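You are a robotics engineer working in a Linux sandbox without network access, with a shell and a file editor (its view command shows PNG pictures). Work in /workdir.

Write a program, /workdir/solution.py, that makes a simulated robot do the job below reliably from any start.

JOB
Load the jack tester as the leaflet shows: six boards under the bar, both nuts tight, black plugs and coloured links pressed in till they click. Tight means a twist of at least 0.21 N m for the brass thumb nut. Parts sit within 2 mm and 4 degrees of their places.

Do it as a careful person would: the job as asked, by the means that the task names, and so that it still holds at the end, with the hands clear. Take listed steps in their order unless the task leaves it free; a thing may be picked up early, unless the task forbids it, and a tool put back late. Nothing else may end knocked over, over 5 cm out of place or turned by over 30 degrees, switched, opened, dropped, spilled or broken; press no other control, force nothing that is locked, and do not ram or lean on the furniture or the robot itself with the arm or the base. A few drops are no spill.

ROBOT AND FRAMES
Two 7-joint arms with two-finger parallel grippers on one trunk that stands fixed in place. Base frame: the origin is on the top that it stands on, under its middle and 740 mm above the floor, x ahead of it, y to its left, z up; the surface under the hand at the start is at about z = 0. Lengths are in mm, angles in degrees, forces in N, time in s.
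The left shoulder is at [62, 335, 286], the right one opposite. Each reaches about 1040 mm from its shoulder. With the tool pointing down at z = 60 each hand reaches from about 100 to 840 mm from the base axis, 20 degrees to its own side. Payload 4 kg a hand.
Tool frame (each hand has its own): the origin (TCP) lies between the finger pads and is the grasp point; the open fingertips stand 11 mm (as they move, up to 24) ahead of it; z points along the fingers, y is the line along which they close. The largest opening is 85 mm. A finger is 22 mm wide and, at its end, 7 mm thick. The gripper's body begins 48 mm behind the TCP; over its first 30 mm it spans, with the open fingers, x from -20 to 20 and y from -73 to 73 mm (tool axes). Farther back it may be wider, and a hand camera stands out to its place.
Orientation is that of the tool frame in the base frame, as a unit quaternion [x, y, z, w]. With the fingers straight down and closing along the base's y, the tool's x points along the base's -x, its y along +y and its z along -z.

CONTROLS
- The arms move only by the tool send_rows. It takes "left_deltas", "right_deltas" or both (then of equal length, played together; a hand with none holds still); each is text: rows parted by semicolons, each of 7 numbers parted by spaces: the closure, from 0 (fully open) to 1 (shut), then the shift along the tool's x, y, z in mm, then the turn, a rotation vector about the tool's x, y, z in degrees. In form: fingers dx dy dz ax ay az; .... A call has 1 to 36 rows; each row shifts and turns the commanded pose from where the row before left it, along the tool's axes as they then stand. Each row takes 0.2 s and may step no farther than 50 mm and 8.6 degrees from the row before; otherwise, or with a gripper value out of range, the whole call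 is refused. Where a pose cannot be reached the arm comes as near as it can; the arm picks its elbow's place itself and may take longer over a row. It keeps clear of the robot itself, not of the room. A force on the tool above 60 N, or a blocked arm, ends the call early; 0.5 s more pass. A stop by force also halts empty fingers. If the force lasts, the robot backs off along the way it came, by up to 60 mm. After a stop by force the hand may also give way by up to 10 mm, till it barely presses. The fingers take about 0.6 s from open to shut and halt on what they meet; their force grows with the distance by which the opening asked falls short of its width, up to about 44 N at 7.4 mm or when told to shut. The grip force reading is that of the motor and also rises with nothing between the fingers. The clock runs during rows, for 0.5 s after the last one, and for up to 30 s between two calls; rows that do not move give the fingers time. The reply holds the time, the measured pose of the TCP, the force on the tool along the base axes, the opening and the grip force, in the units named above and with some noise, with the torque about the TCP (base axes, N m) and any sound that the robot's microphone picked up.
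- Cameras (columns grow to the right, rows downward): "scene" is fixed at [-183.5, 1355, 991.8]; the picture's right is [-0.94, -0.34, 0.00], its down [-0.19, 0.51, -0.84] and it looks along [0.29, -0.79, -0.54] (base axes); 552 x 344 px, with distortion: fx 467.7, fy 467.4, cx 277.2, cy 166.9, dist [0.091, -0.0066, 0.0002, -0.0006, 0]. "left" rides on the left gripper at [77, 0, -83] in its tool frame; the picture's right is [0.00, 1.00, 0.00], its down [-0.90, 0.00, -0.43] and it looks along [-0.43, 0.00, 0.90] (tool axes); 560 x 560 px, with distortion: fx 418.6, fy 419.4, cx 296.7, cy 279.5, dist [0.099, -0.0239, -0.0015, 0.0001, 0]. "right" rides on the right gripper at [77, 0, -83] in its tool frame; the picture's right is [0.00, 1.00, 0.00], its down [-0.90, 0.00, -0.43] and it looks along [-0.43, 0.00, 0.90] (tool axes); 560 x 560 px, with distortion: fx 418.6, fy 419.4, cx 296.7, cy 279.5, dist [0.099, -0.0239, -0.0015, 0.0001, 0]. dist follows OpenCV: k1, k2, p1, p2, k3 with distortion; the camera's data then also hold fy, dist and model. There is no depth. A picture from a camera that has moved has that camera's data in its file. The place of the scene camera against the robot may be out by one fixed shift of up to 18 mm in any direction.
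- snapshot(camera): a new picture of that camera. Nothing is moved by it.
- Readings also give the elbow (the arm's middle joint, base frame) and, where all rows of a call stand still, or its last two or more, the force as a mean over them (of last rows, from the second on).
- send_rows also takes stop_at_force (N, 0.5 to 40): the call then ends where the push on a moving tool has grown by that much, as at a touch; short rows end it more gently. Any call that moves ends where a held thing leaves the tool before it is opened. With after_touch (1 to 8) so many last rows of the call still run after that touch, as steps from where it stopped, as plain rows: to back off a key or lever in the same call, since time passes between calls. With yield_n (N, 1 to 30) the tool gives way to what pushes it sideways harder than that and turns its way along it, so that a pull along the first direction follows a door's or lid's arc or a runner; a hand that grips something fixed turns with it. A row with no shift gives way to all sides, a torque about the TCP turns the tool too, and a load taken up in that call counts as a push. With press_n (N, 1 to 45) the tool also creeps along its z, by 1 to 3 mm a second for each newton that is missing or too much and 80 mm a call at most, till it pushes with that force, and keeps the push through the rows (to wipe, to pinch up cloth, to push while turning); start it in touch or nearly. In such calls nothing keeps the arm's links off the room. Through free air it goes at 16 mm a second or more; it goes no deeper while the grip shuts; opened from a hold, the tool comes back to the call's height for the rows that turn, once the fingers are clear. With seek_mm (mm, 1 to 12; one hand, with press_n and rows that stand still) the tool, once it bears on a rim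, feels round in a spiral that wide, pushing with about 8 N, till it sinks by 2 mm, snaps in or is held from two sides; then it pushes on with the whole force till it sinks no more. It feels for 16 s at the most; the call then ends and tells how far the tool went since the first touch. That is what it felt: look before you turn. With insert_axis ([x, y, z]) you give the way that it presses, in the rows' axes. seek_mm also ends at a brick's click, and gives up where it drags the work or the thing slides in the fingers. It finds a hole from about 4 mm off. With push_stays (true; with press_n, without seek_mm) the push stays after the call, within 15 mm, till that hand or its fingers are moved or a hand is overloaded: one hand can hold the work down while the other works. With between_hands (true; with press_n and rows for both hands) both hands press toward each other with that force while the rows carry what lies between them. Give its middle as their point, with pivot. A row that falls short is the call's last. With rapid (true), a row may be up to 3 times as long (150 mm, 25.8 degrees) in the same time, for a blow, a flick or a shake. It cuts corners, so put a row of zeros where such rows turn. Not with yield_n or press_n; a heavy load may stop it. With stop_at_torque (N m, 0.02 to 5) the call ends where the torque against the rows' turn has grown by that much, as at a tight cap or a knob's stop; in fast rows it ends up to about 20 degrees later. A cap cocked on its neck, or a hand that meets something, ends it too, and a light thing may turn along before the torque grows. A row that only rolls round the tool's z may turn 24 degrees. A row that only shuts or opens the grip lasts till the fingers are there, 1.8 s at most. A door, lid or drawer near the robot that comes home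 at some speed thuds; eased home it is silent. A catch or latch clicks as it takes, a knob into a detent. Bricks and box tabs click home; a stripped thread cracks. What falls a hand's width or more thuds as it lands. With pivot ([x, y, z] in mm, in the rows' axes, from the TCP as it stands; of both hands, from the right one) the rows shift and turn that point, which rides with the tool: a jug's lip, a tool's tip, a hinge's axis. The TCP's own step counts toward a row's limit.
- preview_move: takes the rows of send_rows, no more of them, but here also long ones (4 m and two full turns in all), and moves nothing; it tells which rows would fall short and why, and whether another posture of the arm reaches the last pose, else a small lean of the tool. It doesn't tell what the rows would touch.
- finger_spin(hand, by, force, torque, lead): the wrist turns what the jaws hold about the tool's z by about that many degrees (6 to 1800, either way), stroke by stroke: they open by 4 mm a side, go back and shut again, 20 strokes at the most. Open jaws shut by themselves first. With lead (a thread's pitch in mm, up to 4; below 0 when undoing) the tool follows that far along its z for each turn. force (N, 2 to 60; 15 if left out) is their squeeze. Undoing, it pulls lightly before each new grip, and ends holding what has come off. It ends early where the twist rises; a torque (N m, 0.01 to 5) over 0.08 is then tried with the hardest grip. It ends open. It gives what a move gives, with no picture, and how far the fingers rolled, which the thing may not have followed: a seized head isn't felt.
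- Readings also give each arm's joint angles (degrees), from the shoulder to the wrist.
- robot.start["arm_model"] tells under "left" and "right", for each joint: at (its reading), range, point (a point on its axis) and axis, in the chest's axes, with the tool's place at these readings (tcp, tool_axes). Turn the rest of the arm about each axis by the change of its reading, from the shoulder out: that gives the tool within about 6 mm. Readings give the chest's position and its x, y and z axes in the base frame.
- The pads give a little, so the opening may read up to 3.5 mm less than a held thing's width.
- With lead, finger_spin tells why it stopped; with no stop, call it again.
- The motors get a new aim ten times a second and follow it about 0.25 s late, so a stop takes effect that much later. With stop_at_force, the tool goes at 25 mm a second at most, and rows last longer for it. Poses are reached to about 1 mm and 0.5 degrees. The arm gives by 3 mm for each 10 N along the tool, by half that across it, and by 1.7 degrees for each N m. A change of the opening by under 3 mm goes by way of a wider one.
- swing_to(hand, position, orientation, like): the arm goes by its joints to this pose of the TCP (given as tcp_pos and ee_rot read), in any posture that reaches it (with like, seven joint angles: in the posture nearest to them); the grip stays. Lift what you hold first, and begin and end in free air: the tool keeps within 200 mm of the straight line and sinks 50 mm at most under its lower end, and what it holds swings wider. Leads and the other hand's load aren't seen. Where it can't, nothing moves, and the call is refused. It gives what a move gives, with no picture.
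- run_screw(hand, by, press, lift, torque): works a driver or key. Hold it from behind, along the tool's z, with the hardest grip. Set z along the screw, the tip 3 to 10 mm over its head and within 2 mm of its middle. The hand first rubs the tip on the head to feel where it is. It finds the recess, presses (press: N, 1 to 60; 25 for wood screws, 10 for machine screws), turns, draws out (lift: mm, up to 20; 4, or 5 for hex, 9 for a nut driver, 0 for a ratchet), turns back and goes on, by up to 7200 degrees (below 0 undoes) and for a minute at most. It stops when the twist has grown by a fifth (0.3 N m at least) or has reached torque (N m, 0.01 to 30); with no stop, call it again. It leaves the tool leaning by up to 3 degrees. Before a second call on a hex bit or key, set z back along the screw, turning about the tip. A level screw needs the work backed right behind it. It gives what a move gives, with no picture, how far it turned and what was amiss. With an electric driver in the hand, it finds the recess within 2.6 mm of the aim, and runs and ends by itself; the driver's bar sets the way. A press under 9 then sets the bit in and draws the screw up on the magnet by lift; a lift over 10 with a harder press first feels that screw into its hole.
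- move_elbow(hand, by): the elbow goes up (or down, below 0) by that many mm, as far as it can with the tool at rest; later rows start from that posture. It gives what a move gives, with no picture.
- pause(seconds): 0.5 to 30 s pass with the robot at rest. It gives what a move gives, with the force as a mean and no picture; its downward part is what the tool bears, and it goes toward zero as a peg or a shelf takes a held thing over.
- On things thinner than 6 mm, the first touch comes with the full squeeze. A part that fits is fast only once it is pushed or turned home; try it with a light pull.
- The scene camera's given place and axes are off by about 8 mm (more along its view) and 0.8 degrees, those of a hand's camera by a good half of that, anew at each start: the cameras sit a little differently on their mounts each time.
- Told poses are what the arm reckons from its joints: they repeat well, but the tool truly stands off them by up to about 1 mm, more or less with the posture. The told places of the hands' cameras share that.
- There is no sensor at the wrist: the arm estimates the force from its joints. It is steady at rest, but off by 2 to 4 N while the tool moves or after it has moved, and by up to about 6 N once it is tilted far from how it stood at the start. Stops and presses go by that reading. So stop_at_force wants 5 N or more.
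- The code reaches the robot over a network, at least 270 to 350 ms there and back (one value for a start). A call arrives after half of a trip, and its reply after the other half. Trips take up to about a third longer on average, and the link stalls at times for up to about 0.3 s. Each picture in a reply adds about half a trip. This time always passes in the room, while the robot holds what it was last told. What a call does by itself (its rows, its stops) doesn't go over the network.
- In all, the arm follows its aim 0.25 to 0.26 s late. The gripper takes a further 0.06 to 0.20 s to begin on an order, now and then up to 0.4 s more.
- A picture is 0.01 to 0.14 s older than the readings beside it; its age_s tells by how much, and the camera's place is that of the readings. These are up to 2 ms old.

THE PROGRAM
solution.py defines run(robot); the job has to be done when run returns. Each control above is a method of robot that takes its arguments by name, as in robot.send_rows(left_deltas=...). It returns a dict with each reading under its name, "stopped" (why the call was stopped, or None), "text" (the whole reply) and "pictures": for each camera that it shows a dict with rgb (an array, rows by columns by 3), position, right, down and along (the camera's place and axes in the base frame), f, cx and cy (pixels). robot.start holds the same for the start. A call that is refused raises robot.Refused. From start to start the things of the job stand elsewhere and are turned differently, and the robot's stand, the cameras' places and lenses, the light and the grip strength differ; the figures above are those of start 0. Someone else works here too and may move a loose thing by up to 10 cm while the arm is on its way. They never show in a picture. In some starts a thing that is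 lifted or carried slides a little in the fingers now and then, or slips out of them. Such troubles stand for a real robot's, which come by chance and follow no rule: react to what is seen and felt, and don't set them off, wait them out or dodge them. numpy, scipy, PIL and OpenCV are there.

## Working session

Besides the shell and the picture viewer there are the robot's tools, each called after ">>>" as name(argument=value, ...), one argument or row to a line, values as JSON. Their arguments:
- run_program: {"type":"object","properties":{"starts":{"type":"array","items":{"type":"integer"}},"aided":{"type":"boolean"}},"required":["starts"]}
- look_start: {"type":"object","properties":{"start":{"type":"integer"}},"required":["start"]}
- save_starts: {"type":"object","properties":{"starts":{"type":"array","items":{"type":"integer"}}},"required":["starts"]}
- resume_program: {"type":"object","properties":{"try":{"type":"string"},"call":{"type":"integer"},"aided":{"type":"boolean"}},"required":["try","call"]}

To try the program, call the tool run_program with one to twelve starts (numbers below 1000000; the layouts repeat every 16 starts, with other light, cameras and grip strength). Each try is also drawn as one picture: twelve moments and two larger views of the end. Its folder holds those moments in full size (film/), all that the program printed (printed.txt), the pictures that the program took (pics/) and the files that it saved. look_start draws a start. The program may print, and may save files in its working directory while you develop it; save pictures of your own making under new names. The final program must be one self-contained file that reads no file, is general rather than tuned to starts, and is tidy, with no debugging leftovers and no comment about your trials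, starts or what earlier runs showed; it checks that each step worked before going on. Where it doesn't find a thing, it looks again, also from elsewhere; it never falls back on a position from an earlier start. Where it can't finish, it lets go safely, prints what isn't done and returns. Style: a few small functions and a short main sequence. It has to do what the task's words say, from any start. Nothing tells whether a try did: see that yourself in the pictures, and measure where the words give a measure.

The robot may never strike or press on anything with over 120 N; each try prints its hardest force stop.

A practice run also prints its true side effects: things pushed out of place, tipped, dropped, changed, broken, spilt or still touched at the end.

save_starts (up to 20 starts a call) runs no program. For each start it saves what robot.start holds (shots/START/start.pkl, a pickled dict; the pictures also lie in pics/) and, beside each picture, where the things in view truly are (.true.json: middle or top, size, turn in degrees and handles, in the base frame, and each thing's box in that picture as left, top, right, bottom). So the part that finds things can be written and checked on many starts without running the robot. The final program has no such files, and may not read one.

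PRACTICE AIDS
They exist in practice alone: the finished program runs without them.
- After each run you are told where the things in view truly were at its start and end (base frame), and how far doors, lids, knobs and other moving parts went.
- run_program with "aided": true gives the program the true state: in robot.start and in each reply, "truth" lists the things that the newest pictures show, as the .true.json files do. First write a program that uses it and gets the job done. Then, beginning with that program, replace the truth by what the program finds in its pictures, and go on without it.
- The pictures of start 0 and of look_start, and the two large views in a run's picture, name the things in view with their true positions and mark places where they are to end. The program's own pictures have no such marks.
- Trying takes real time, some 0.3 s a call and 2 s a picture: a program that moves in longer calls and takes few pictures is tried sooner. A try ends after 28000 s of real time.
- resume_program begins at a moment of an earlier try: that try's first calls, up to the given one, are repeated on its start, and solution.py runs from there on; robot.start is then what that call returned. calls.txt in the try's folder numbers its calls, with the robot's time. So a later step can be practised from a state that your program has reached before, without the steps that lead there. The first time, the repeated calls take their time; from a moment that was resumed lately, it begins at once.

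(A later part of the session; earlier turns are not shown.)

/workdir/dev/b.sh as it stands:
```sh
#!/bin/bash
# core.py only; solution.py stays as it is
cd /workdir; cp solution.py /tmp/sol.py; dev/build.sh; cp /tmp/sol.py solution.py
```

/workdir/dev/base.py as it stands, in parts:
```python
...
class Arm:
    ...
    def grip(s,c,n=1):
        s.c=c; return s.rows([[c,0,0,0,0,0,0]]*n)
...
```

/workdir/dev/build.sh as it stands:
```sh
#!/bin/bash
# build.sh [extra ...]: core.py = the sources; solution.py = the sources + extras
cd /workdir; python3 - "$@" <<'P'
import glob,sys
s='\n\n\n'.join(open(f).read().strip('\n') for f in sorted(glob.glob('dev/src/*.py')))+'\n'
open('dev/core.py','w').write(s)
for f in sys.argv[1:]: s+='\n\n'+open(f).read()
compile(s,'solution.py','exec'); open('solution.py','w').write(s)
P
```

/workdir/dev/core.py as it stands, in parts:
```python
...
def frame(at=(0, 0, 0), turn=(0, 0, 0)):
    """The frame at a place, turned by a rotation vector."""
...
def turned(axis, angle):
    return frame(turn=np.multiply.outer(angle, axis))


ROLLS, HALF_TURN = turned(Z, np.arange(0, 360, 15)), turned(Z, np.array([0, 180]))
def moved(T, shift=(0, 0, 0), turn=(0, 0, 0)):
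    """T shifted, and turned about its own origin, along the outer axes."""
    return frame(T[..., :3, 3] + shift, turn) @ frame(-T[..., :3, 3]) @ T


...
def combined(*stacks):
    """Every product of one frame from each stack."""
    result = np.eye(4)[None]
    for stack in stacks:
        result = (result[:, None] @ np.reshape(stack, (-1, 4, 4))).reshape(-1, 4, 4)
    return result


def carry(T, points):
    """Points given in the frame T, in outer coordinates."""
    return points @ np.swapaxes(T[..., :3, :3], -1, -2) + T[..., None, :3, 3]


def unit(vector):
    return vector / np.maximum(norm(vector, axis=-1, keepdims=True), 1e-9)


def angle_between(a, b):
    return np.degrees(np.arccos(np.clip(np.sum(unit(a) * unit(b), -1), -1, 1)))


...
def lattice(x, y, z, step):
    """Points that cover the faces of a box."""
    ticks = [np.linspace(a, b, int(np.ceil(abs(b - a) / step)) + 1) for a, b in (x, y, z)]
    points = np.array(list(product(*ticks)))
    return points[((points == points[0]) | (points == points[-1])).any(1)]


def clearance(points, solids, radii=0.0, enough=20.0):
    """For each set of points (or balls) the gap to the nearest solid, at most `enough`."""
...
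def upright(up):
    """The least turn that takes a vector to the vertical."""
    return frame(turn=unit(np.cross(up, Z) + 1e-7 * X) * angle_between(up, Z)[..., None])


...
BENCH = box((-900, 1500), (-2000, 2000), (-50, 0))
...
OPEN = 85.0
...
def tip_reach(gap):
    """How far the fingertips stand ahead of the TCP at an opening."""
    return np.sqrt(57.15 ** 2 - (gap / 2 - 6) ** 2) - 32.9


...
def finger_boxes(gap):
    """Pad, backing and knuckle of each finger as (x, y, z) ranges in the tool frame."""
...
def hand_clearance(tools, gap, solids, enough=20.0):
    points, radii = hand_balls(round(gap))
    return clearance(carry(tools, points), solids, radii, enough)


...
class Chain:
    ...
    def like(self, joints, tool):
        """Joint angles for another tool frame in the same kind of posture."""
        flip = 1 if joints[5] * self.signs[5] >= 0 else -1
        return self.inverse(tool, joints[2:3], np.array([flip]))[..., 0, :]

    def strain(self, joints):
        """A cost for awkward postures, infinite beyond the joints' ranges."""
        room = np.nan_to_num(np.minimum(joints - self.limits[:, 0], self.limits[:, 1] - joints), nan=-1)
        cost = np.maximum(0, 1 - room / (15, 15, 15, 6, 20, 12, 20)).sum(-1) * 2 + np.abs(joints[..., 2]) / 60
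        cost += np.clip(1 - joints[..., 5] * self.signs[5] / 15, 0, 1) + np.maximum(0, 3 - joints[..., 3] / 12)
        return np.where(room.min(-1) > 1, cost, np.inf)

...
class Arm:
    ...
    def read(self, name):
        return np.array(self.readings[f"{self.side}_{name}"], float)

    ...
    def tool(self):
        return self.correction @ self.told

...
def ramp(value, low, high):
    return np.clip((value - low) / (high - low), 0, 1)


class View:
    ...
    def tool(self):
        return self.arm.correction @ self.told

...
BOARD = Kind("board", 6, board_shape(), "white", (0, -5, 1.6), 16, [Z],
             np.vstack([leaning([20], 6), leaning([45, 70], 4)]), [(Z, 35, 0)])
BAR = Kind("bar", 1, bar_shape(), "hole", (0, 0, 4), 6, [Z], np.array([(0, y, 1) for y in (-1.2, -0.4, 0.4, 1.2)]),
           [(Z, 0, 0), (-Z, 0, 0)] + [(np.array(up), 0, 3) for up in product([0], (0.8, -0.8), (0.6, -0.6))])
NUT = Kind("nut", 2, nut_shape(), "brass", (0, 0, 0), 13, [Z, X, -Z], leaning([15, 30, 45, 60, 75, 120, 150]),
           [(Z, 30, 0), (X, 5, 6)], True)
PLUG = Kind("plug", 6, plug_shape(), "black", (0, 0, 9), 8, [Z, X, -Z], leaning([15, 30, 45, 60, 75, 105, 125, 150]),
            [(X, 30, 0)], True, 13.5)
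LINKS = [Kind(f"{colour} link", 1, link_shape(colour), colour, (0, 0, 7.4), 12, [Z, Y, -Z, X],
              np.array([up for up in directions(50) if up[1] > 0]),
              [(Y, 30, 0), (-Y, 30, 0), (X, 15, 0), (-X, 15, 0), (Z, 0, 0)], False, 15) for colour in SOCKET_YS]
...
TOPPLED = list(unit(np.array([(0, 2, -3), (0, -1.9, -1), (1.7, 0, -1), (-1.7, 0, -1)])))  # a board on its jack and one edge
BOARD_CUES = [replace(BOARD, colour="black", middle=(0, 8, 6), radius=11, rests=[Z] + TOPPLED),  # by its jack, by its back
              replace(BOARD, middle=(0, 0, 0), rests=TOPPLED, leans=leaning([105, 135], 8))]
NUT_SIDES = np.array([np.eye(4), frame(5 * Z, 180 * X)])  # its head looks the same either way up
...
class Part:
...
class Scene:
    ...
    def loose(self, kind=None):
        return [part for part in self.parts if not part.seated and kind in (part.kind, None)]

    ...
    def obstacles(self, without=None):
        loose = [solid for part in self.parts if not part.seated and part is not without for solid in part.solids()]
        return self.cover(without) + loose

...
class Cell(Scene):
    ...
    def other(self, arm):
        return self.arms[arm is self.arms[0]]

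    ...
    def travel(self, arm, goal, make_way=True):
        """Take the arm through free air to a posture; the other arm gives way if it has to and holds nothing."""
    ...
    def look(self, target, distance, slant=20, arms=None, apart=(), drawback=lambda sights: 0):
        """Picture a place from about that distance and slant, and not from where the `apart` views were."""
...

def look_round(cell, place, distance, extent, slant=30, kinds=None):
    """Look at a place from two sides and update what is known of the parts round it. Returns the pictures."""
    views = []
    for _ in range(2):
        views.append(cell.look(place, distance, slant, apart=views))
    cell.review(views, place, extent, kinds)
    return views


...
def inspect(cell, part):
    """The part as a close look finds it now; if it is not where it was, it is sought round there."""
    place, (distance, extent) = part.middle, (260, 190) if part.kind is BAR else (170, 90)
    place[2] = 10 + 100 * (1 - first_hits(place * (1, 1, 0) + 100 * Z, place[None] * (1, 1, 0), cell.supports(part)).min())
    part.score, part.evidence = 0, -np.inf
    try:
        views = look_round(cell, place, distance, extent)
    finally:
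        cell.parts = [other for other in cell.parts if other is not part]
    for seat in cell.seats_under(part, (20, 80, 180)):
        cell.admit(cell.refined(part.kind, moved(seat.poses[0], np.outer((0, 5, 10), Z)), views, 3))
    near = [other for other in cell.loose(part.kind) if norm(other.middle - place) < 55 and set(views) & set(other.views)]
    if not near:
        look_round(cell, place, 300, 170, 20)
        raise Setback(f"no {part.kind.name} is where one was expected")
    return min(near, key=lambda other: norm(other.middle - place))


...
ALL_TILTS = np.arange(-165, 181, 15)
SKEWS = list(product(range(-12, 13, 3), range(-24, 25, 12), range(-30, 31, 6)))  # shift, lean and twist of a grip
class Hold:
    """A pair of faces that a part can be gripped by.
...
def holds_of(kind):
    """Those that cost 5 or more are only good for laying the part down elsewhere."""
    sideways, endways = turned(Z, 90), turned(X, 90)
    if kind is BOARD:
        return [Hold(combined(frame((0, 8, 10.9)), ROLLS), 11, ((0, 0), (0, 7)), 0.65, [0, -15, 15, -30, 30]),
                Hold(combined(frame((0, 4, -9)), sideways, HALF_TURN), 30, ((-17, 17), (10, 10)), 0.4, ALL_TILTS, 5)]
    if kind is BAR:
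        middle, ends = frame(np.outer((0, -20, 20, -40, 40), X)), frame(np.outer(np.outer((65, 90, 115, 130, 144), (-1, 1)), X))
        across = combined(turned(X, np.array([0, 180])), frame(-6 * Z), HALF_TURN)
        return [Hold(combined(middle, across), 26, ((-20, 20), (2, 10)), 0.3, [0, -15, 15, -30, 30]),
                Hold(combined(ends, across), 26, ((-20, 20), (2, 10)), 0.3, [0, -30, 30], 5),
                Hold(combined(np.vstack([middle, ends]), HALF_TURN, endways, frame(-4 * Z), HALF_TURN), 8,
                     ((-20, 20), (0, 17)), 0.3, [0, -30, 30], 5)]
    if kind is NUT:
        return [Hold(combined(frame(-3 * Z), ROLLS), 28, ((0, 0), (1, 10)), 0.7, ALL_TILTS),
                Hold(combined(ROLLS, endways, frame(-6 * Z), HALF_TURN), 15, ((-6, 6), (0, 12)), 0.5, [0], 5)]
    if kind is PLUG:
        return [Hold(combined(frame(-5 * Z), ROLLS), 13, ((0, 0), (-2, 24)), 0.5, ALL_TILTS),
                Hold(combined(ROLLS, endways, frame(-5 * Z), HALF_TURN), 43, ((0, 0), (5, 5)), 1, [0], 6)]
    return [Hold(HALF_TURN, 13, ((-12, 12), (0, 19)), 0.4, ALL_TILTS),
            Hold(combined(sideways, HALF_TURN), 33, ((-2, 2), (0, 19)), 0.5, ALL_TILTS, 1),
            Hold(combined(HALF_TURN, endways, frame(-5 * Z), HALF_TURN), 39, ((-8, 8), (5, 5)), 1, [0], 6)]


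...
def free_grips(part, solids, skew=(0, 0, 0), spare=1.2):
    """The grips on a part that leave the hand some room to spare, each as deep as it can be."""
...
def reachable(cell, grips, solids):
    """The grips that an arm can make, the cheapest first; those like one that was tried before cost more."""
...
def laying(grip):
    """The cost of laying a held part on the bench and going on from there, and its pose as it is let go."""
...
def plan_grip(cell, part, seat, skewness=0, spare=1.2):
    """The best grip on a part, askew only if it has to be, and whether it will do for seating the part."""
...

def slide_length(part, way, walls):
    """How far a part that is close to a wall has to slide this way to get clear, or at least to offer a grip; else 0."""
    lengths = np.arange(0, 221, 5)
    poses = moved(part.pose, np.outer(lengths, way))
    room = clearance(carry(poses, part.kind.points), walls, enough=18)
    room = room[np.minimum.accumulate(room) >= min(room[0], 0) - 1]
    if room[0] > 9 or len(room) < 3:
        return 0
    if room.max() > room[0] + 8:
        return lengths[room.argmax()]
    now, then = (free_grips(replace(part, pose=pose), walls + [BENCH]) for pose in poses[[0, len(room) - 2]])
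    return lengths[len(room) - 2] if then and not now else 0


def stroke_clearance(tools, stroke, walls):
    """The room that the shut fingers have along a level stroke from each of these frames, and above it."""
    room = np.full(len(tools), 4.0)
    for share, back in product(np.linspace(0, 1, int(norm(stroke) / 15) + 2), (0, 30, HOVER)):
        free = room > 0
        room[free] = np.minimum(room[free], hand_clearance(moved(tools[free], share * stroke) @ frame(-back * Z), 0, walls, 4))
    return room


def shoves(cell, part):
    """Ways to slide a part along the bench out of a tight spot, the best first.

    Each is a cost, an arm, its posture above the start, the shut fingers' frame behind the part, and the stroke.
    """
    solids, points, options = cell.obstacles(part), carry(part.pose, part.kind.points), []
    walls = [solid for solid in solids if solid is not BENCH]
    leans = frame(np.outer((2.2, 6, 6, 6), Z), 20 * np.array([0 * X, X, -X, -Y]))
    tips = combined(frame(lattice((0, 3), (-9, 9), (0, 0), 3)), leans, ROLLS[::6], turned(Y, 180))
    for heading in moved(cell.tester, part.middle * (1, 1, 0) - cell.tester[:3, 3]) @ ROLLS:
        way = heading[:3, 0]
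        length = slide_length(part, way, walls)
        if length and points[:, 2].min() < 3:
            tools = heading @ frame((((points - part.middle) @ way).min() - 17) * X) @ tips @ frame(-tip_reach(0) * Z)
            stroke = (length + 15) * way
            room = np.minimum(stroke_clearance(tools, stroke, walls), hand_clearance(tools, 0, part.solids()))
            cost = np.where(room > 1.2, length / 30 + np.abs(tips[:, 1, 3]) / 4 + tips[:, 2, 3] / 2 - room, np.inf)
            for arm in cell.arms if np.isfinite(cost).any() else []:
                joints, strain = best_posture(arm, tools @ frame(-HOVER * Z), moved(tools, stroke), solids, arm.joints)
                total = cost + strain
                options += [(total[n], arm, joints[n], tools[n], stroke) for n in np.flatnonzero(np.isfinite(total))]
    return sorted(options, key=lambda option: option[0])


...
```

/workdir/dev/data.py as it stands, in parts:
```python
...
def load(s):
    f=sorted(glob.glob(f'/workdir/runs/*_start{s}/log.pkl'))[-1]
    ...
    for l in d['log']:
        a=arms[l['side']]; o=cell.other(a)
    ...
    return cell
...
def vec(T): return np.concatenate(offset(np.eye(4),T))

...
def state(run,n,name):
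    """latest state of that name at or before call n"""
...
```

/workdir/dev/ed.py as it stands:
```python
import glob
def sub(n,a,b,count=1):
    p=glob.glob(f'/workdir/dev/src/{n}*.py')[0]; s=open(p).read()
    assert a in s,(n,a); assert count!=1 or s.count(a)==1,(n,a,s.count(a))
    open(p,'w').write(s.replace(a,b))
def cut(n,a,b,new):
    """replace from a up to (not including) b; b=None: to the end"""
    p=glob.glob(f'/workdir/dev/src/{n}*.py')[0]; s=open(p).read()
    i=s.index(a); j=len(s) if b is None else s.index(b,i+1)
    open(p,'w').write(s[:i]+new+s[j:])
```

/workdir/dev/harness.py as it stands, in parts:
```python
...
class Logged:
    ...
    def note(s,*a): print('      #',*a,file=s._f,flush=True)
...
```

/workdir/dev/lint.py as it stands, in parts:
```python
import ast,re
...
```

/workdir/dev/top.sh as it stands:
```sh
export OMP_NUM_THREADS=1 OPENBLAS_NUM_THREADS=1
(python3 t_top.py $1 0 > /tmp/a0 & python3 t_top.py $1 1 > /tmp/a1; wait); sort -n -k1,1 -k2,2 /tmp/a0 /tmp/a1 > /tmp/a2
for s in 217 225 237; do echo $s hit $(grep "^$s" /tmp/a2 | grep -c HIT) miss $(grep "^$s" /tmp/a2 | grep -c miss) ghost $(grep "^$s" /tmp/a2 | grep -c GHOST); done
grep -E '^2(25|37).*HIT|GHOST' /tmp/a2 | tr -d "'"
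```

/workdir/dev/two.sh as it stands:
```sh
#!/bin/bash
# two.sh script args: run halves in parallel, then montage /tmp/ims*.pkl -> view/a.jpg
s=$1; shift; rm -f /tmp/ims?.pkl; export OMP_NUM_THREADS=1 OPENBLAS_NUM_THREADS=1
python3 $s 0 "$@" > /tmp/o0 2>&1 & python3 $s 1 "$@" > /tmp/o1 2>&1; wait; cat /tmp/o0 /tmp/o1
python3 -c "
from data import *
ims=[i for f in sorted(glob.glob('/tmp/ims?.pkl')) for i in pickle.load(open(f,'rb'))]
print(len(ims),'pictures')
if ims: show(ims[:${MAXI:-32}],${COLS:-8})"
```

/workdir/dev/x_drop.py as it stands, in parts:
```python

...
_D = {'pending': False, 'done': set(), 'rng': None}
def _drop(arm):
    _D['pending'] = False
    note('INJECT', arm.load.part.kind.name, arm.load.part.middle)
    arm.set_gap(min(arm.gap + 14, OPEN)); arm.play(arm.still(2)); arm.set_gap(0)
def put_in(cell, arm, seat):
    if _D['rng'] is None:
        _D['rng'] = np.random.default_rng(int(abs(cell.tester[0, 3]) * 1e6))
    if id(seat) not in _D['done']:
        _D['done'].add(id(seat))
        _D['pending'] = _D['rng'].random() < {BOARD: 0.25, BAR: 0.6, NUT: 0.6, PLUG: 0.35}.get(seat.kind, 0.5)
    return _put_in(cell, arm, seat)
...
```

View /workdir/view/a.jpg

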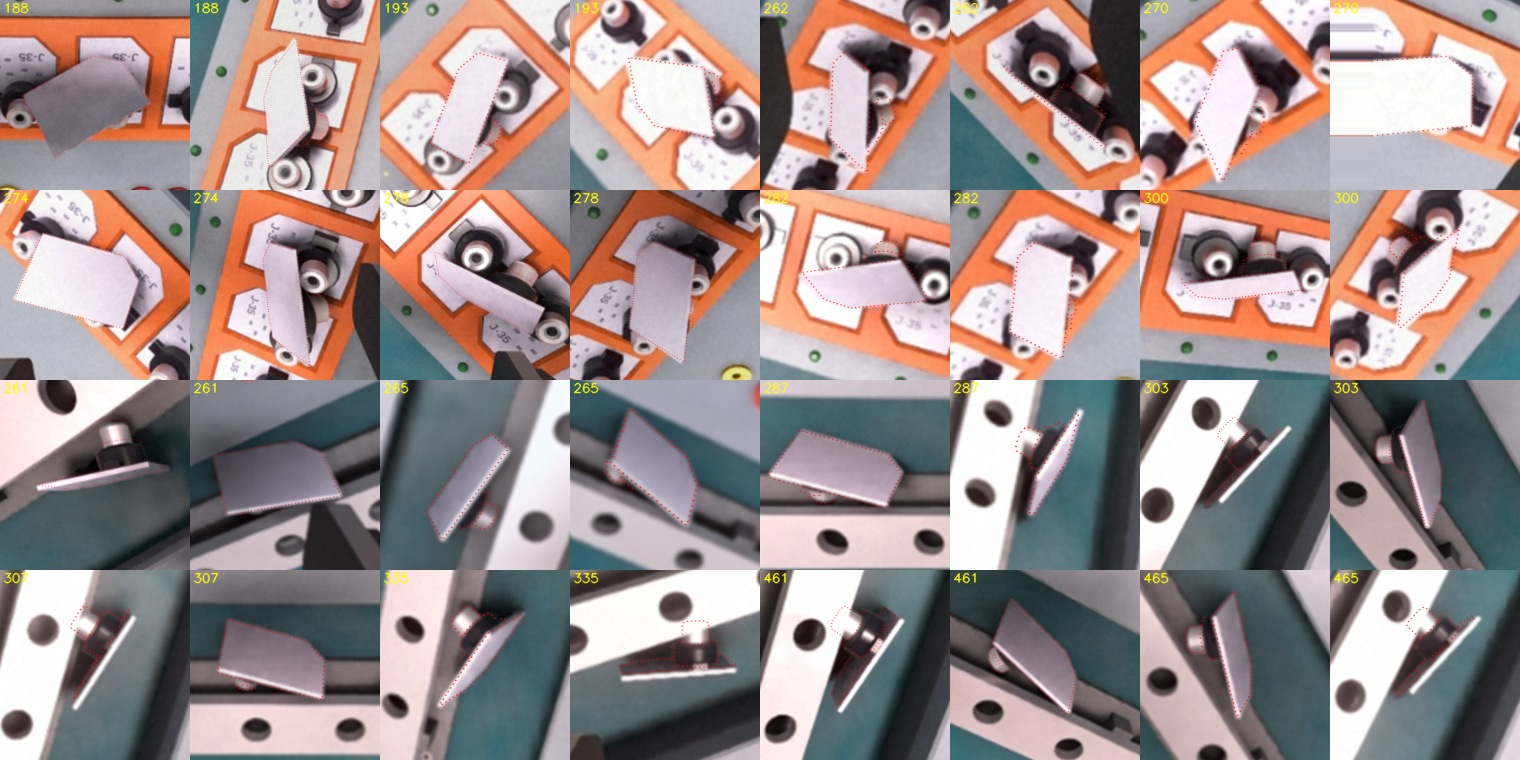

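```bash
cd /workdir/dev && python3 - <<'E'
from ed import *
sub(50,'replace(BOARD, middle=(0, 0, 0), rests=TOPPLED,','replace(BOARD, colour="steel", middle=(0, 0, 0), radius=13, rests=TOPPLED,')
sub(65,'''def look_round(cell, place, distance, extent, slant=30, kinds=None):''','''def look_round(cell, place, distance, extent, slant=30, kinds=None, **wishes):''')
sub(65,'''        views.append(cell.look(place, distance, slant, apart=views))
    cell.review''','''        views.append(cell.look(place, distance, slant, apart=views, **wishes))
    cell.review''')
sub(65,'''    part.score, part.evidence = 0, -np.inf
    try:
        views = look_round(cell, place, distance, extent)
''','''    part.score, part.evidence = 0, -np.inf

    def edge_on(sights):
        return 6 * (part.kind is BOARD) * ramp(np.abs(sights @ part.pose[:3, 2]), 0.6, 0.2)

    try:
        views = look_round(cell, place, distance, extent, drawback=edge_on)
''')
sub(65,'''        look_round(cell, place, 300, 170, 20)
''','''        look_round(cell, place, 300, 170, 20, [part.kind])
''')
sub(70,'''                Hold(combined(frame((0, 4, -9)), sideways, HALF_TURN), 30, ((-17, 17), (10, 10)), 0.4, ALL_TILTS, 5)]''',
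'''                Hold(combined(frame((0, 4, -9)), sideways, HALF_TURN), 30, ((-17, 17), (10, 10)), 0.4, ALL_TILTS, 5),
                Hold(combined(frame((4.5, 0, -9)), HALF_TURN), 44, ((-10, 10), (10, 10)), 0.5, ALL_TILTS, 5)]''')
sub(70,'''39, ((-8, 8), (5, 5)), 1, [0], 6)]''','''39, ((-8, 8), (5, 5)), 1, [0], 6),
            Hold(combined(HALF_TURN, frame(9.5 * X), sideways, endways, frame(-8 * Z), HALF_TURN), 39,
                 ((0, 0), (8, 8)), 1, [0, -15, 15, -30, 30], 7)]''')
E
./b.sh; cat > t_x.py <<'E'
from data import *
def g(cell,part,seat):
    for spare in (1.2,0.2):
        t=time.process_time(); grip,direct=plan_grip(cell,part,seat,4,spare)
        if grip:
            c,pose=laying(grip); tool=pose@inv(grip.in_hand)
            print(f"  spare{spare} w{grip.hold.width} gap{grip.gap:.0f} cost{grip.cost:.1f} tilt{angle_between(grip.tool[:3,2],-Z):.0f} skew{vec(grip.askew)[[3,5]]} in_hand{grip.in_hand[:3,3]} direct{direct} lay cost{c:.1f} up{pose[2,:3]} lowest{carry(pose,part.kind.points)[:,2].min():.0f} lean{angle_between(tool[:3,2],-Z):.0f} {time.process_time()-t:.0f}s")
            return
    print('  none',len(shoves(cell,part)))
cell,part,seat=state('040_start217',270,'take'); print(217,part.pose[2,:3]); g(cell,part,seat)
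cell,part,seat=state('040_start215',1202,'take'); print(215,part.pose[2,:3]); g(cell,part,seat)
for s,n in ((225,652),(237,274)):
    cell=state(f'040_start{s}',n,'review')[0]; cell.parts=[p for p in cell.parts if p.seated or p.kind is not BOARD]
    part=Part(BOARD,pickle.load(open(f'/tmp/true{s}.pkl','rb'))); cell.parts.append(part); print(s); g(cell,part,[x for x in cell.steps[0] if not x.part][0])
E
python3 t_x.py; time bash top.sh near
```

```text
217 [-0.85 -0.   -0.53]
  spare1.2 w44 gap54 cost6.5 tilt32 skew[0. 0.] in_hand[ 1.57  0.   12.11] directFalse lay cost6.0 up[-0.48  0.    0.87] lowest9 lean61 0s
215 [-0.88  0.47  0.01]
  none 0
225
  spare1.2 w44 gap59 cost8.4 tilt17 skew[  0. -12.] in_hand[ 1.24 -0.69 26.23] directFalse lay cost5.3 up[0.48 0.   0.87] lowest2 lean61 0s
237
  spare1.2 w44 gap54 cost8.6 tilt46 skew[0. 0.] in_hand[ 3.45  0.   21.11] directFalse lay cost5.8 up[0.48 0.   0.87] lowest6 lean61 0s
217 hit 38 miss 8 ghost 1
225 hit 12 miss 13 ghost 0
237 hit 2 miss 15 ghost 0
217 489 near2 miss [] GHOST [[133,92,27]t40s0.56e11v1k-2] 7s
225 261 near2 HIT [[118,65,14]t107s0.71e71v2k2]  [] 5s
225 265 near2 HIT [[119,65,12]t109s0.85e118v2k-0]  [] 13s
225 287 near2 HIT [[118,65,12]t107s0.89e128v2k-0]  [] 3s
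225 299 near1 HIT [[119,65,12]t108s1.00e55v1k-0]  [] 11s
225 307 near2 HIT [[117,65,12]t114s0.66e61v2k-1]  [] 10s
225 457 near1 HIT [[118,61,11]t108s0.88e55v1k-2]  [] 6s
225 465 near2 HIT [[116,65,12]t117s0.58e39v2k-1]  [] 9s
225 497 near1 HIT [[118,65,13]t108s0.89e68v1k1]  [] 11s
225 521 near2 HIT [[118,65,13]t107s0.86e112v2k1]  [] 4s
225 652 near2 HIT [[119,65,13]t107s0.74e74v2k1]  [] 9s
225 660 near2 HIT [[117,65,12]t115s0.70e74v2k-1]  [] 10s
225 689 near2 HIT [[118,65,12]t110s0.80e110v2k0]  [] 5s
237 274 near2 HIT [[-20,48,47]t132s0.74e81v2k-0]  [] 6s
237 325 near2 HIT [[-21,47,48]t132s0.58e31v2k0]  [] 8s
real	4m0.205s
user	6m29.214s
sys	0m12.580s
```

```bash
cd /workdir/dev && cat > t_y.py <<'E'
from data import *
cell,part,seat=state('040_start215',1202,'take'); L=inv(cell.tester)@part.pose; print(L)
P=carry(L,part.kind.points); print(P.min(0),P.max(0))
solids=cell.obstacles(part)
print([ (p.kind.name,(p.middle-cell.tester[:3,3]).round()) for p in cell.loose()])
for skew in SKEWS:
    gs=free_grips(part,solids,skew)
    if gs: print(skew,[(g.hold.width,round(g.cost,1),int(angle_between(g.tool[:3,2],-Z))) for g in gs],len(reachable(cell,gs,solids)))
h=holds_of(part.kind); print(len(h)); h=h[-1]; T=part.pose@h.tools
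for t in T:
    if t[2,2]<-0.42: print((inv(cell.tester)@t)[:3,3],t[:3,2],hand_clearance(t,43,solids))
E
python3 t_y.py | head -60
```

```text
[[   0.45    0.82    0.35   87.78]
 [   0.16    0.32   -0.94 -109.61]
 [  -0.88    0.47    0.01   16.21]
 [   0.      0.      0.      1.  ]]
[  75.32 -130.74    0.5 ] [105.55 -89.89  32.14]
[('red link', array([ -50., -351.,   29.])), ('yellow link', array([  90., -117.,   16.]))]
4
[  76.95 -113.38   37.45] [ 0.45  0.16 -0.88] -12.50072420678595
[  78.49 -112.75   40.7 ] [ 0.22  0.07 -0.97] -12.640708620765224
[  73.55 -114.66   37.84] [ 0.65  0.23 -0.73] -12.883474326759938
[  80.61 -111.92   42.38] [-0.02 -0.02 -1.  ] -15.23619320172429
[  71.07 -115.62   36.86] [ 0.8   0.29 -0.52] -14.769061852718174
[  76.95 -113.38   37.45] [ 0.45  0.16 -0.88] -12.50072420678595
[  73.55 -114.66   37.84] [ 0.65  0.23 -0.73] -12.883474326759938
[  78.49 -112.75   40.7 ] [ 0.22  0.07 -0.97] -12.640708620765167
[  71.07 -115.62   36.86] [ 0.8   0.29 -0.52] -25.81078892032877
[  80.61 -111.92   42.38] [-0.02 -0.02 -1.  ] -15.23619320172429
```

```bash
cd /workdir/dev && cat > t_y.py <<'E'
from data import *
cell,part,seat=state('040_start215',1202,'take')
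solids, points, options = cell.obstacles(part), carry(part.pose, part.kind.points), []
walls = [solid for solid in solids if solid is not BENCH]; print(len(walls),len(solids))
leans = frame(np.outer((2.2, 6, 6, 6), Z), 20 * np.array([0 * X, X, -X, -Y]))
tips = combined(frame(lattice((0, 3), (-9, 9), (0, 0), 3)), leans, ROLLS[::6], turned(Y, 180))
for heading in moved(cell.tester, part.middle * (1, 1, 0) - cell.tester[:3, 3]) @ ROLLS:
    way = heading[:3, 0]; length = slide_length(part, way, walls)
    if length:
        tools = heading @ frame((((points - part.middle) @ way).min() - 17) * X) @ tips @ frame(-tip_reach(0) * Z)
        stroke = (length + 15) * way
        a,b=stroke_clearance(tools, stroke, walls), hand_clearance(tools, 0, part.solids())
        print(way,length,(a>1.2).sum(),(b>1.2).sum(),((a>1.2)&(b>1.2)).sum(), b[a>1.2].max(initial=-99))
print(finger_boxes(0))
E
python3 t_y.py
```

```text
106 107
[ 0.26 -0.97  0.  ] 185 0 198 0 -99.0
[ 0.5  -0.87  0.  ] 100 0 206 0 -99.0
[((-11, 11), (0.0, 7.0), (np.float64(-14.065833339442726), np.float64(23.934166660557274))), ((-8, 8), (7.0, 13.5), (np.float64(-14.065833339442726), np.float64(19.934166660557274))), ((-19, 19), (0.0, 13.0), (np.float64(-28.065833339442726), np.float64(-14.065833339442726))), ((-14, 14), (13.0, 31.0), (np.float64(-30.065833339442726), np.float64(-18.065833339442726))), ((-11, 11), (-0.0, -7.0), (np.float64(-14.065833339442726), np.float64(23.934166660557274))), ((-8, 8), (-7.0, -13.5), (np.float64(-14.065833339442726), np.float64(19.934166660557274))), ((-19, 19), (-0.0, -13.0), (np.float64(-28.065833339442726), np.float64(-14.065833339442726))), ((-14, 14), (-13.0, -31.0), (np.float64(-30.065833339442726), np.float64(-18.065833339442726)))]
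```

```bash
cd /workdir/dev && python3 - <<'E'
from ed import *
sub(70,'tips = combined(frame(lattice((0, 3), (-9, 9), (0, 0), 3)), leans','tips = combined(frame(lattice((0, 3), (-15, 15), (0, 0), 3)), leans')
sub(70,'''            cost = np.where(room > 1.2, length / 30 + np.abs(tips[:, 1, 3]) / 4 + tips[:, 2, 3] / 2 - room, np.inf)
''','''            aside, breadth = np.abs(tips[:, 1, 3]), np.ptp(points @ heading[:3, 1])
            cost = np.where((room > 1.2) & (aside < breadth / 2 + 3), length / 30 + aside / 4 + tips[:, 2, 3] / 2 - room, np.inf)
''')
E
./b.sh; python3 t_x.py; cat > t_mc.py <<'E'
"""random poses against walls: how many have neither a grip nor a shove"""
from data import *
half=int(sys.argv[1]); N=int(sys.argv[2])
cell,part,seat=state('040_start215',1202,'take'); allp=[p for p in cell.parts if p.seated]
c2=state('040_start225',652,'review')[0]; bar=cell.tester@inv(c2.tester)@c2.loose(BAR)[0].pose
res={}
for i in range(half,N,2):
    rng=np.random.default_rng(i); k=rng.integers(4); kind=[BOARD,NUT,PLUG,LINKS[1]][k]; step=[0,2,3,4][k]
    seat=cell.steps[step][1]
    cell.parts=[s.part for ss in cell.steps[:step+1] for s in ss if s.part and s is not seat]+([Part(BAR,bar)] if k==0 else []); cell.tried_grips=[]
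    walls=[s for s in cell.obstacles() if s is not BENCH]
    while True:
        ups=list(kind.rests)+(TOPPLED if kind is BOARD else [])
        up=np.array(ups[rng.integers(len(ups))],float)
        if kind.pins and up[2]>0.9: continue
        pose=frame(turn=rng.normal(size=3)*(14,14,0)*(rng.random()<0.4))@turned(Z,rng.uniform(0,360))@upright(up)
        pose[2,3]-=carry(pose,kind.points)[:,2].min()
        pose=cell.tester@frame((rng.uniform(-120,130),rng.uniform(-200,200),0))@pose
        if clearance(carry(pose,kind.points),walls)<0.3: continue
        way=turned(Z,rng.uniform(0,360))[:3,0]; P=moved(pose,np.outer(np.arange(0,30,0.3),way)); c=clearance(carry(P,kind.points),walls)<0.2
        if c.any(): pose=P[max(0,c.argmax()-1)]; break
    p=Part(kind,pose); cell.parts.append(p); t=time.process_time()
    r='grip' if plan_grip(cell,p,seat,4,1.2)[0] else 'tight' if plan_grip(cell,p,seat,4,0.2)[0] else 'shove' if shoves(cell,p) else 'NONE'
    res.setdefault(kind.name,[]).append(r)
    if r=='NONE': print(i,kind.name,(p.middle-cell.tester[:3,3]).round(),pose[2,:3],pose[:3,2],f'{time.process_time()-t:.0f}s')
for k,v in res.items(): print(k,{r:v.count(r) for r in set(v)})
E
time ./two.sh t_mc.py 240
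```

```text
217 [-0.85 -0.   -0.53]
  spare1.2 w44 gap54 cost6.5 tilt32 skew[0. 0.] in_hand[ 1.57  0.   12.11] directFalse lay cost6.0 up[-0.48  0.    0.87] lowest9 lean61 0s
215 [-0.88  0.47  0.01]
  none 0
225
  spare1.2 w44 gap59 cost8.4 tilt17 skew[  0. -12.] in_hand[ 1.24 -0.69 26.23] directFalse lay cost5.3 up[0.48 0.   0.87] lowest2 lean61 0s
237
  spare1.2 w44 gap54 cost8.6 tilt46 skew[0. 0.] in_hand[ 3.45  0.   21.11] directFalse lay cost5.8 up[0.48 0.   0.87] lowest6 lean61 0s
112 board [93. 88. 24.] [ 0.   -0.88 -0.47] [ 0.18 -0.87 -0.47] 9s
yellow link {'shove': 3, 'grip': 29, 'tight': 1}
plug {'shove': 1, 'grip': 35, 'tight': 1}
nut {'grip': 27}
board {'shove': 2, 'grip': 20, 'NONE': 1}
nut {'grip': 30}
yellow link {'grip': 29, 'shove': 2}
plug {'tight': 1, 'grip': 30, 'shove': 1}
board {'tight': 2, 'grip': 18, 'shove': 7}
0 pictures
real	5m6.907s
user	9m15.:00s
sys	0m3.887s
```

```bash
cd /workdir/dev && python3 - <<'E'
from ed import *
cut(70,'def slide_length(','def stroke_clearance','''def slide_lengths(part, way, walls):
    """How far a part that is close to a wall may slide this way to get clear, or at least to offer a grip."""
    lengths = np.arange(0, 221, 5)
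    poses = moved(part.pose, np.outer(lengths, way))
    room = clearance(carry(poses, part.kind.points), walls, enough=18)
    room = room[np.minimum.accumulate(room) >= min(room[0], 0) - 1]
    if room[0] > 9 or len(room) < 3:
        return []

    def offers_grip(n):
        return free_grips(replace(part, pose=poses[n]), walls + [BENCH])

    clear = [room.argmax()] if room.max() > room[0] + 8 else []
    stops = [] if offers_grip(0) else {min(6, len(room) - 2), len(room) - 2}
    return lengths[clear + [n for n in stops if offers_grip(n)]]


''')
sub(70,'''        length = slide_length(part, way, walls)
        if length and points[:, 2].min() < 3:
''','''        for length in slide_lengths(part, way, walls) if points[:, 2].min() < 3 else []:
''')
E
./b.sh; cat > t_y.py <<'E'
from data import *
cell,part,seat=state('040_start215',1202,'take'); t=time.process_time(); o=shoves(cell,part); print(len(o),time.process_time()-t)
for c,a,j,tool,st in o[:15:3]: print(round(c,1),a.side,tool[:3,3]-cell.tester[:3,3],tool[:3,2],st)
E
python3 t_y.py; grep -h "shove -> True" ../runs/040*/trace.txt ../runs/03*/trace.txt | cut -c1-120
```

```text
0 2.2633651219999997
      # shove -> True plug[136,-179,10]t90s0.69
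      # shove -> True plug[-94,-44,7]t90s0.86
      # shove -> True plug[-112,-116,6]t90s0.78
      # shove -> True plug[-86,-180,7]t90s0.82
      # shove -> True nut[-137,-336,7]t0s0.95
      # shove -> True plug[151,-261,6]t90s0.87
      # shove -> True plug[82,183,7]t91s0.66
      # shove -> True plug[157,-186,7]t90s0.83grep: ../runs/03*/trace.txt: No such file or directory
```

```bash
cd /workdir/dev && cat > t_y.py <<'E'
from data import *
cell,part,seat=state('040_start215',1202,'take')
solids, points, options = cell.obstacles(part), carry(part.pose, part.kind.points), []
walls = [solid for solid in solids if solid is not BENCH]
leans = frame(np.outer((2.2, 6, 6, 6), Z), 20 * np.array([0 * X, X, -X, -Y]))
tips = combined(frame(lattice((0, 3), (-15, 15), (0, 0), 3)), leans, ROLLS[::6], turned(Y, 180))
for heading in moved(cell.tester, part.middle * (1, 1, 0) - cell.tester[:3, 3]) @ ROLLS:
    way = heading[:3, 0]
    poses = moved(part.pose, np.outer(np.arange(0,60,5), way)); room = clearance(carry(poses, part.kind.points), walls, enough=18)
    tools = heading @ frame((((points - part.middle) @ way).min() - 17) * X) @ tips @ frame(-tip_reach(0) * Z)
    if way[0]>-0.1: print(way,slide_lengths(part, way, walls),room.round(),[(stroke_clearance(tools, l*way, walls)>1.2).sum() for l in (0,25,45)],[len(free_grips(replace(part,pose=p),solids)) for p in poses[::2]])
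E
python3 t_y.py | sed 's/np.int64//g'
```

```text
[1. 0. 0.] [] [ 0.  5.  2.  1. -2. -3. -3. -3. -3. -3. -3. -2.] [(0), (0), (0)] [0, 0, 10, 18, 22, 12]
[0.97 0.26 0.  ] [] [ 0.  5.  3.  1. -2. -2. -3. -2. -2. -2. -2. -2.] [(0), (0), (0)] [0, 0, 10, 18, 12, 12]
[0.87 0.5  0.  ] [] [ 0.  5.  4.  1. -1. -2. -2. -2. -2. -2. -2. -2.] [(0), (0), (0)] [0, 0, 4, 14, 26, 23]
[0.71 0.71 0.  ] [] [ 0.  4.  5.  2.  1. -1. -2. -2. -2. -2. -2. -2.] [(0), (0), (0)] [0, 0, 0, 11, 10, 16]
[0.5  0.87 0.  ] [] [ 0.  3.  5.  5.  2.  1.  1. -1. -2. -2. -2. -2.] [(0), (0), (0)] [0, 0, 0, 0, 10, 10]
[0.26 0.97 0.  ] [] [0. 2. 3. 4. 5. 6. 5. 3. 2. 1. 1. 1.] [(62), (52), (22)] [0, 0, 0, 0, 0, 0]
[-0.  1.  0.] [] [0. 0. 0. 0. 0. 0. 0. 0. 0. 0. 0. 0.] [(150), (146), (144)] [0, 0, 0, 0, 0, 0]
[ 0. -1.  0.] [] [0. 0. 0. 0. 0. 0. 0. 0. 0. 0. 0. 1.] [(144), (144), (144)] [0, 0, 0, 0, 0, 0]
[ 0.26 -0.97  0.  ] [185 215] [ 0.  2.  3.  4.  5.  6.  6.  6.  6.  6.  7. 11.] [(32), (32), (16)] [0, 0, 0, 0, 2, 18]
[ 0.5  -0.87  0.  ] [100 215  30] [0. 3. 5. 5. 2. 1. 1. 1. 1. 1. 1. 2.] [(0), (0), (0)] [0, 0, 0, 6, 24, 30]
[ 0.71 -0.71  0.  ] [] [ 0.  4.  5.  2.  1. -1. -2. -2. -2. -2. -2. -2.] [(0), (0), (0)] [0, 0, 2, 22, 28, 30]
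[ 0.87 -0.5   0.  ] [] [ 0.  5.  4.  1. -1. -2. -2. -3. -3. -4. -4. -4.] [(0), (0), (0)] [0, 0, 8, 26, 30, 30]
[ 0.97 -0.26  0.  ] [] [ 0.  5.  3.  1. -2. -2. -5. -4. -3. -3. -4. -4.] [(0), (0), (0)] [0, 0, 14, 20, 26, 32]
```

```bash
cd /workdir/dev && python3 - <<'E'
from ed import *
cut(70,'def slide_lengths(','def stroke_clearance','''def slides(part, way, walls):
    """Lengths and costs of sliding a part this way off a wall: till it is clear, till it offers a grip, or just a bit."""
    lengths = np.arange(0, 221, 5)
    poses = moved(part.pose, np.outer(lengths, way))
    room = clearance(carry(poses, part.kind.points), walls, enough=18)
    room = room[np.minimum.accumulate(room) >= min(room[0], 0) - 1]
    if room[0] > 9 or len(room) < 3:
        return []
    last, bit = len(room) - 2, min(len(room) - 2, 6)
    now, then = (free_grips(replace(part, pose=pose), walls + [BENCH]) for pose in poses[[0, last]])
    ends = [room.argmax()] if room.max() > room[0] + 8 else [last] if then and not now else []
    return [(lengths[n], lengths[n] / 30) for n in ends] + [(lengths[bit], 40 - bit - room[bit])] * (not now)


''')
sub(70,'for length in slide_lengths(part, way, walls) if','for length, effort in slides(part, way, walls) if')
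sub(70,'length / 30 + aside / 4','effort + aside / 4')
E
./b.sh; cat > t_y.py <<'E'
from data import *
cell,part,seat=state('040_start215',1202,'take')
for k in range(4):
    t=time.process_time(); o=shoves(cell,part); print(len(o),time.process_time()-t)
    for c,a,j,tool,st in o[:9:3]: print(round(c,1),a.side,tool[:3,3]-cell.tester[:3,3],tool[:3,2],st)
    part.pose=moved(part.pose,o[0][-1]-15*unit(o[0][-1])); g=plan_grip(cell,part,seat,4)[0]
    if g: print('grip',g.cost,g.hold.width); break
E
python3 t_y.py; python3 lint.py; diff -r src ../keep/src_039 | grep -c '^[<>]'
```

```text
620 5.530935346
29.4 right [ 90.6  -70.81  26.13] [ 0.  0. -1.] [ 11.66 -43.46   0.  ]
29.9 right [  90.68 -150.39   26.13] [ 0. -0. -1.] [11.63 43.47  0.  ]
30.7 left [  90.68 -150.39   26.13] [ 0. -0. -1.] [11.63 43.47  0.  ]
grip 6.115626465705002 13
2100 lines
66
```

```bash
cd /workdir/dev && cat x_log.py; python3 - <<'E'
s=open('x_drop.py').read()
s=s.replace("{BOARD: 0.25,","{BOARD: 0.5,").replace("""    note('INJECT',""","""    if arm.load.part.kind is BOARD and _D['rng'].random() < 0.8:
        cell = _D['cell']; solids = cell.obstacles(arm.load.part) + cell.other(arm).solids(cell.other(arm).joints)
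        for _ in range(20):
            goal = moved(arm.tool, max(0, 125 - arm.tool[2, 3]) * Z, _D['rng'].uniform(65, 90) * turned(Z, _D['rng'].uniform(0, 360))[:3, 0])
            q = arm.chain.like(arm.joints, goal)
            if np.isfinite(arm.chain.strain(q)) and arm.room(q[None], OPEN, solids)[0] > 22:
                with suppress(NoWay):
                    cell.travel(arm, q)
                    break
    note('INJECT',""").replace("    if _D['rng'] is None:","    _D['cell'] = cell\n    if _D['rng'] is None:")
s+="""_do_step = do_step
def do_step(cell, seats):
    if seats[0].kind is BOARD:
        _do_step(cell, seats)
"""
open('x_topple.py','w').write(s)
E
./build.sh dev/x_topple.py dev/x_log.py; cat limit; df -h /workdir | tail -1; rm -rf ../runs/035_* ../runs/036_* ../runs/037_* ../runs/038_*
```

```text
import pickle as _pk, time as _tm, sys as _sys
_sys.path.insert(0, '/workdir/dev')
import harness as _h
_run = run
def run(robot): _h.main(globals(), _run, robot)
5000
/dev/vda        252G   13G   69G  16% /
```

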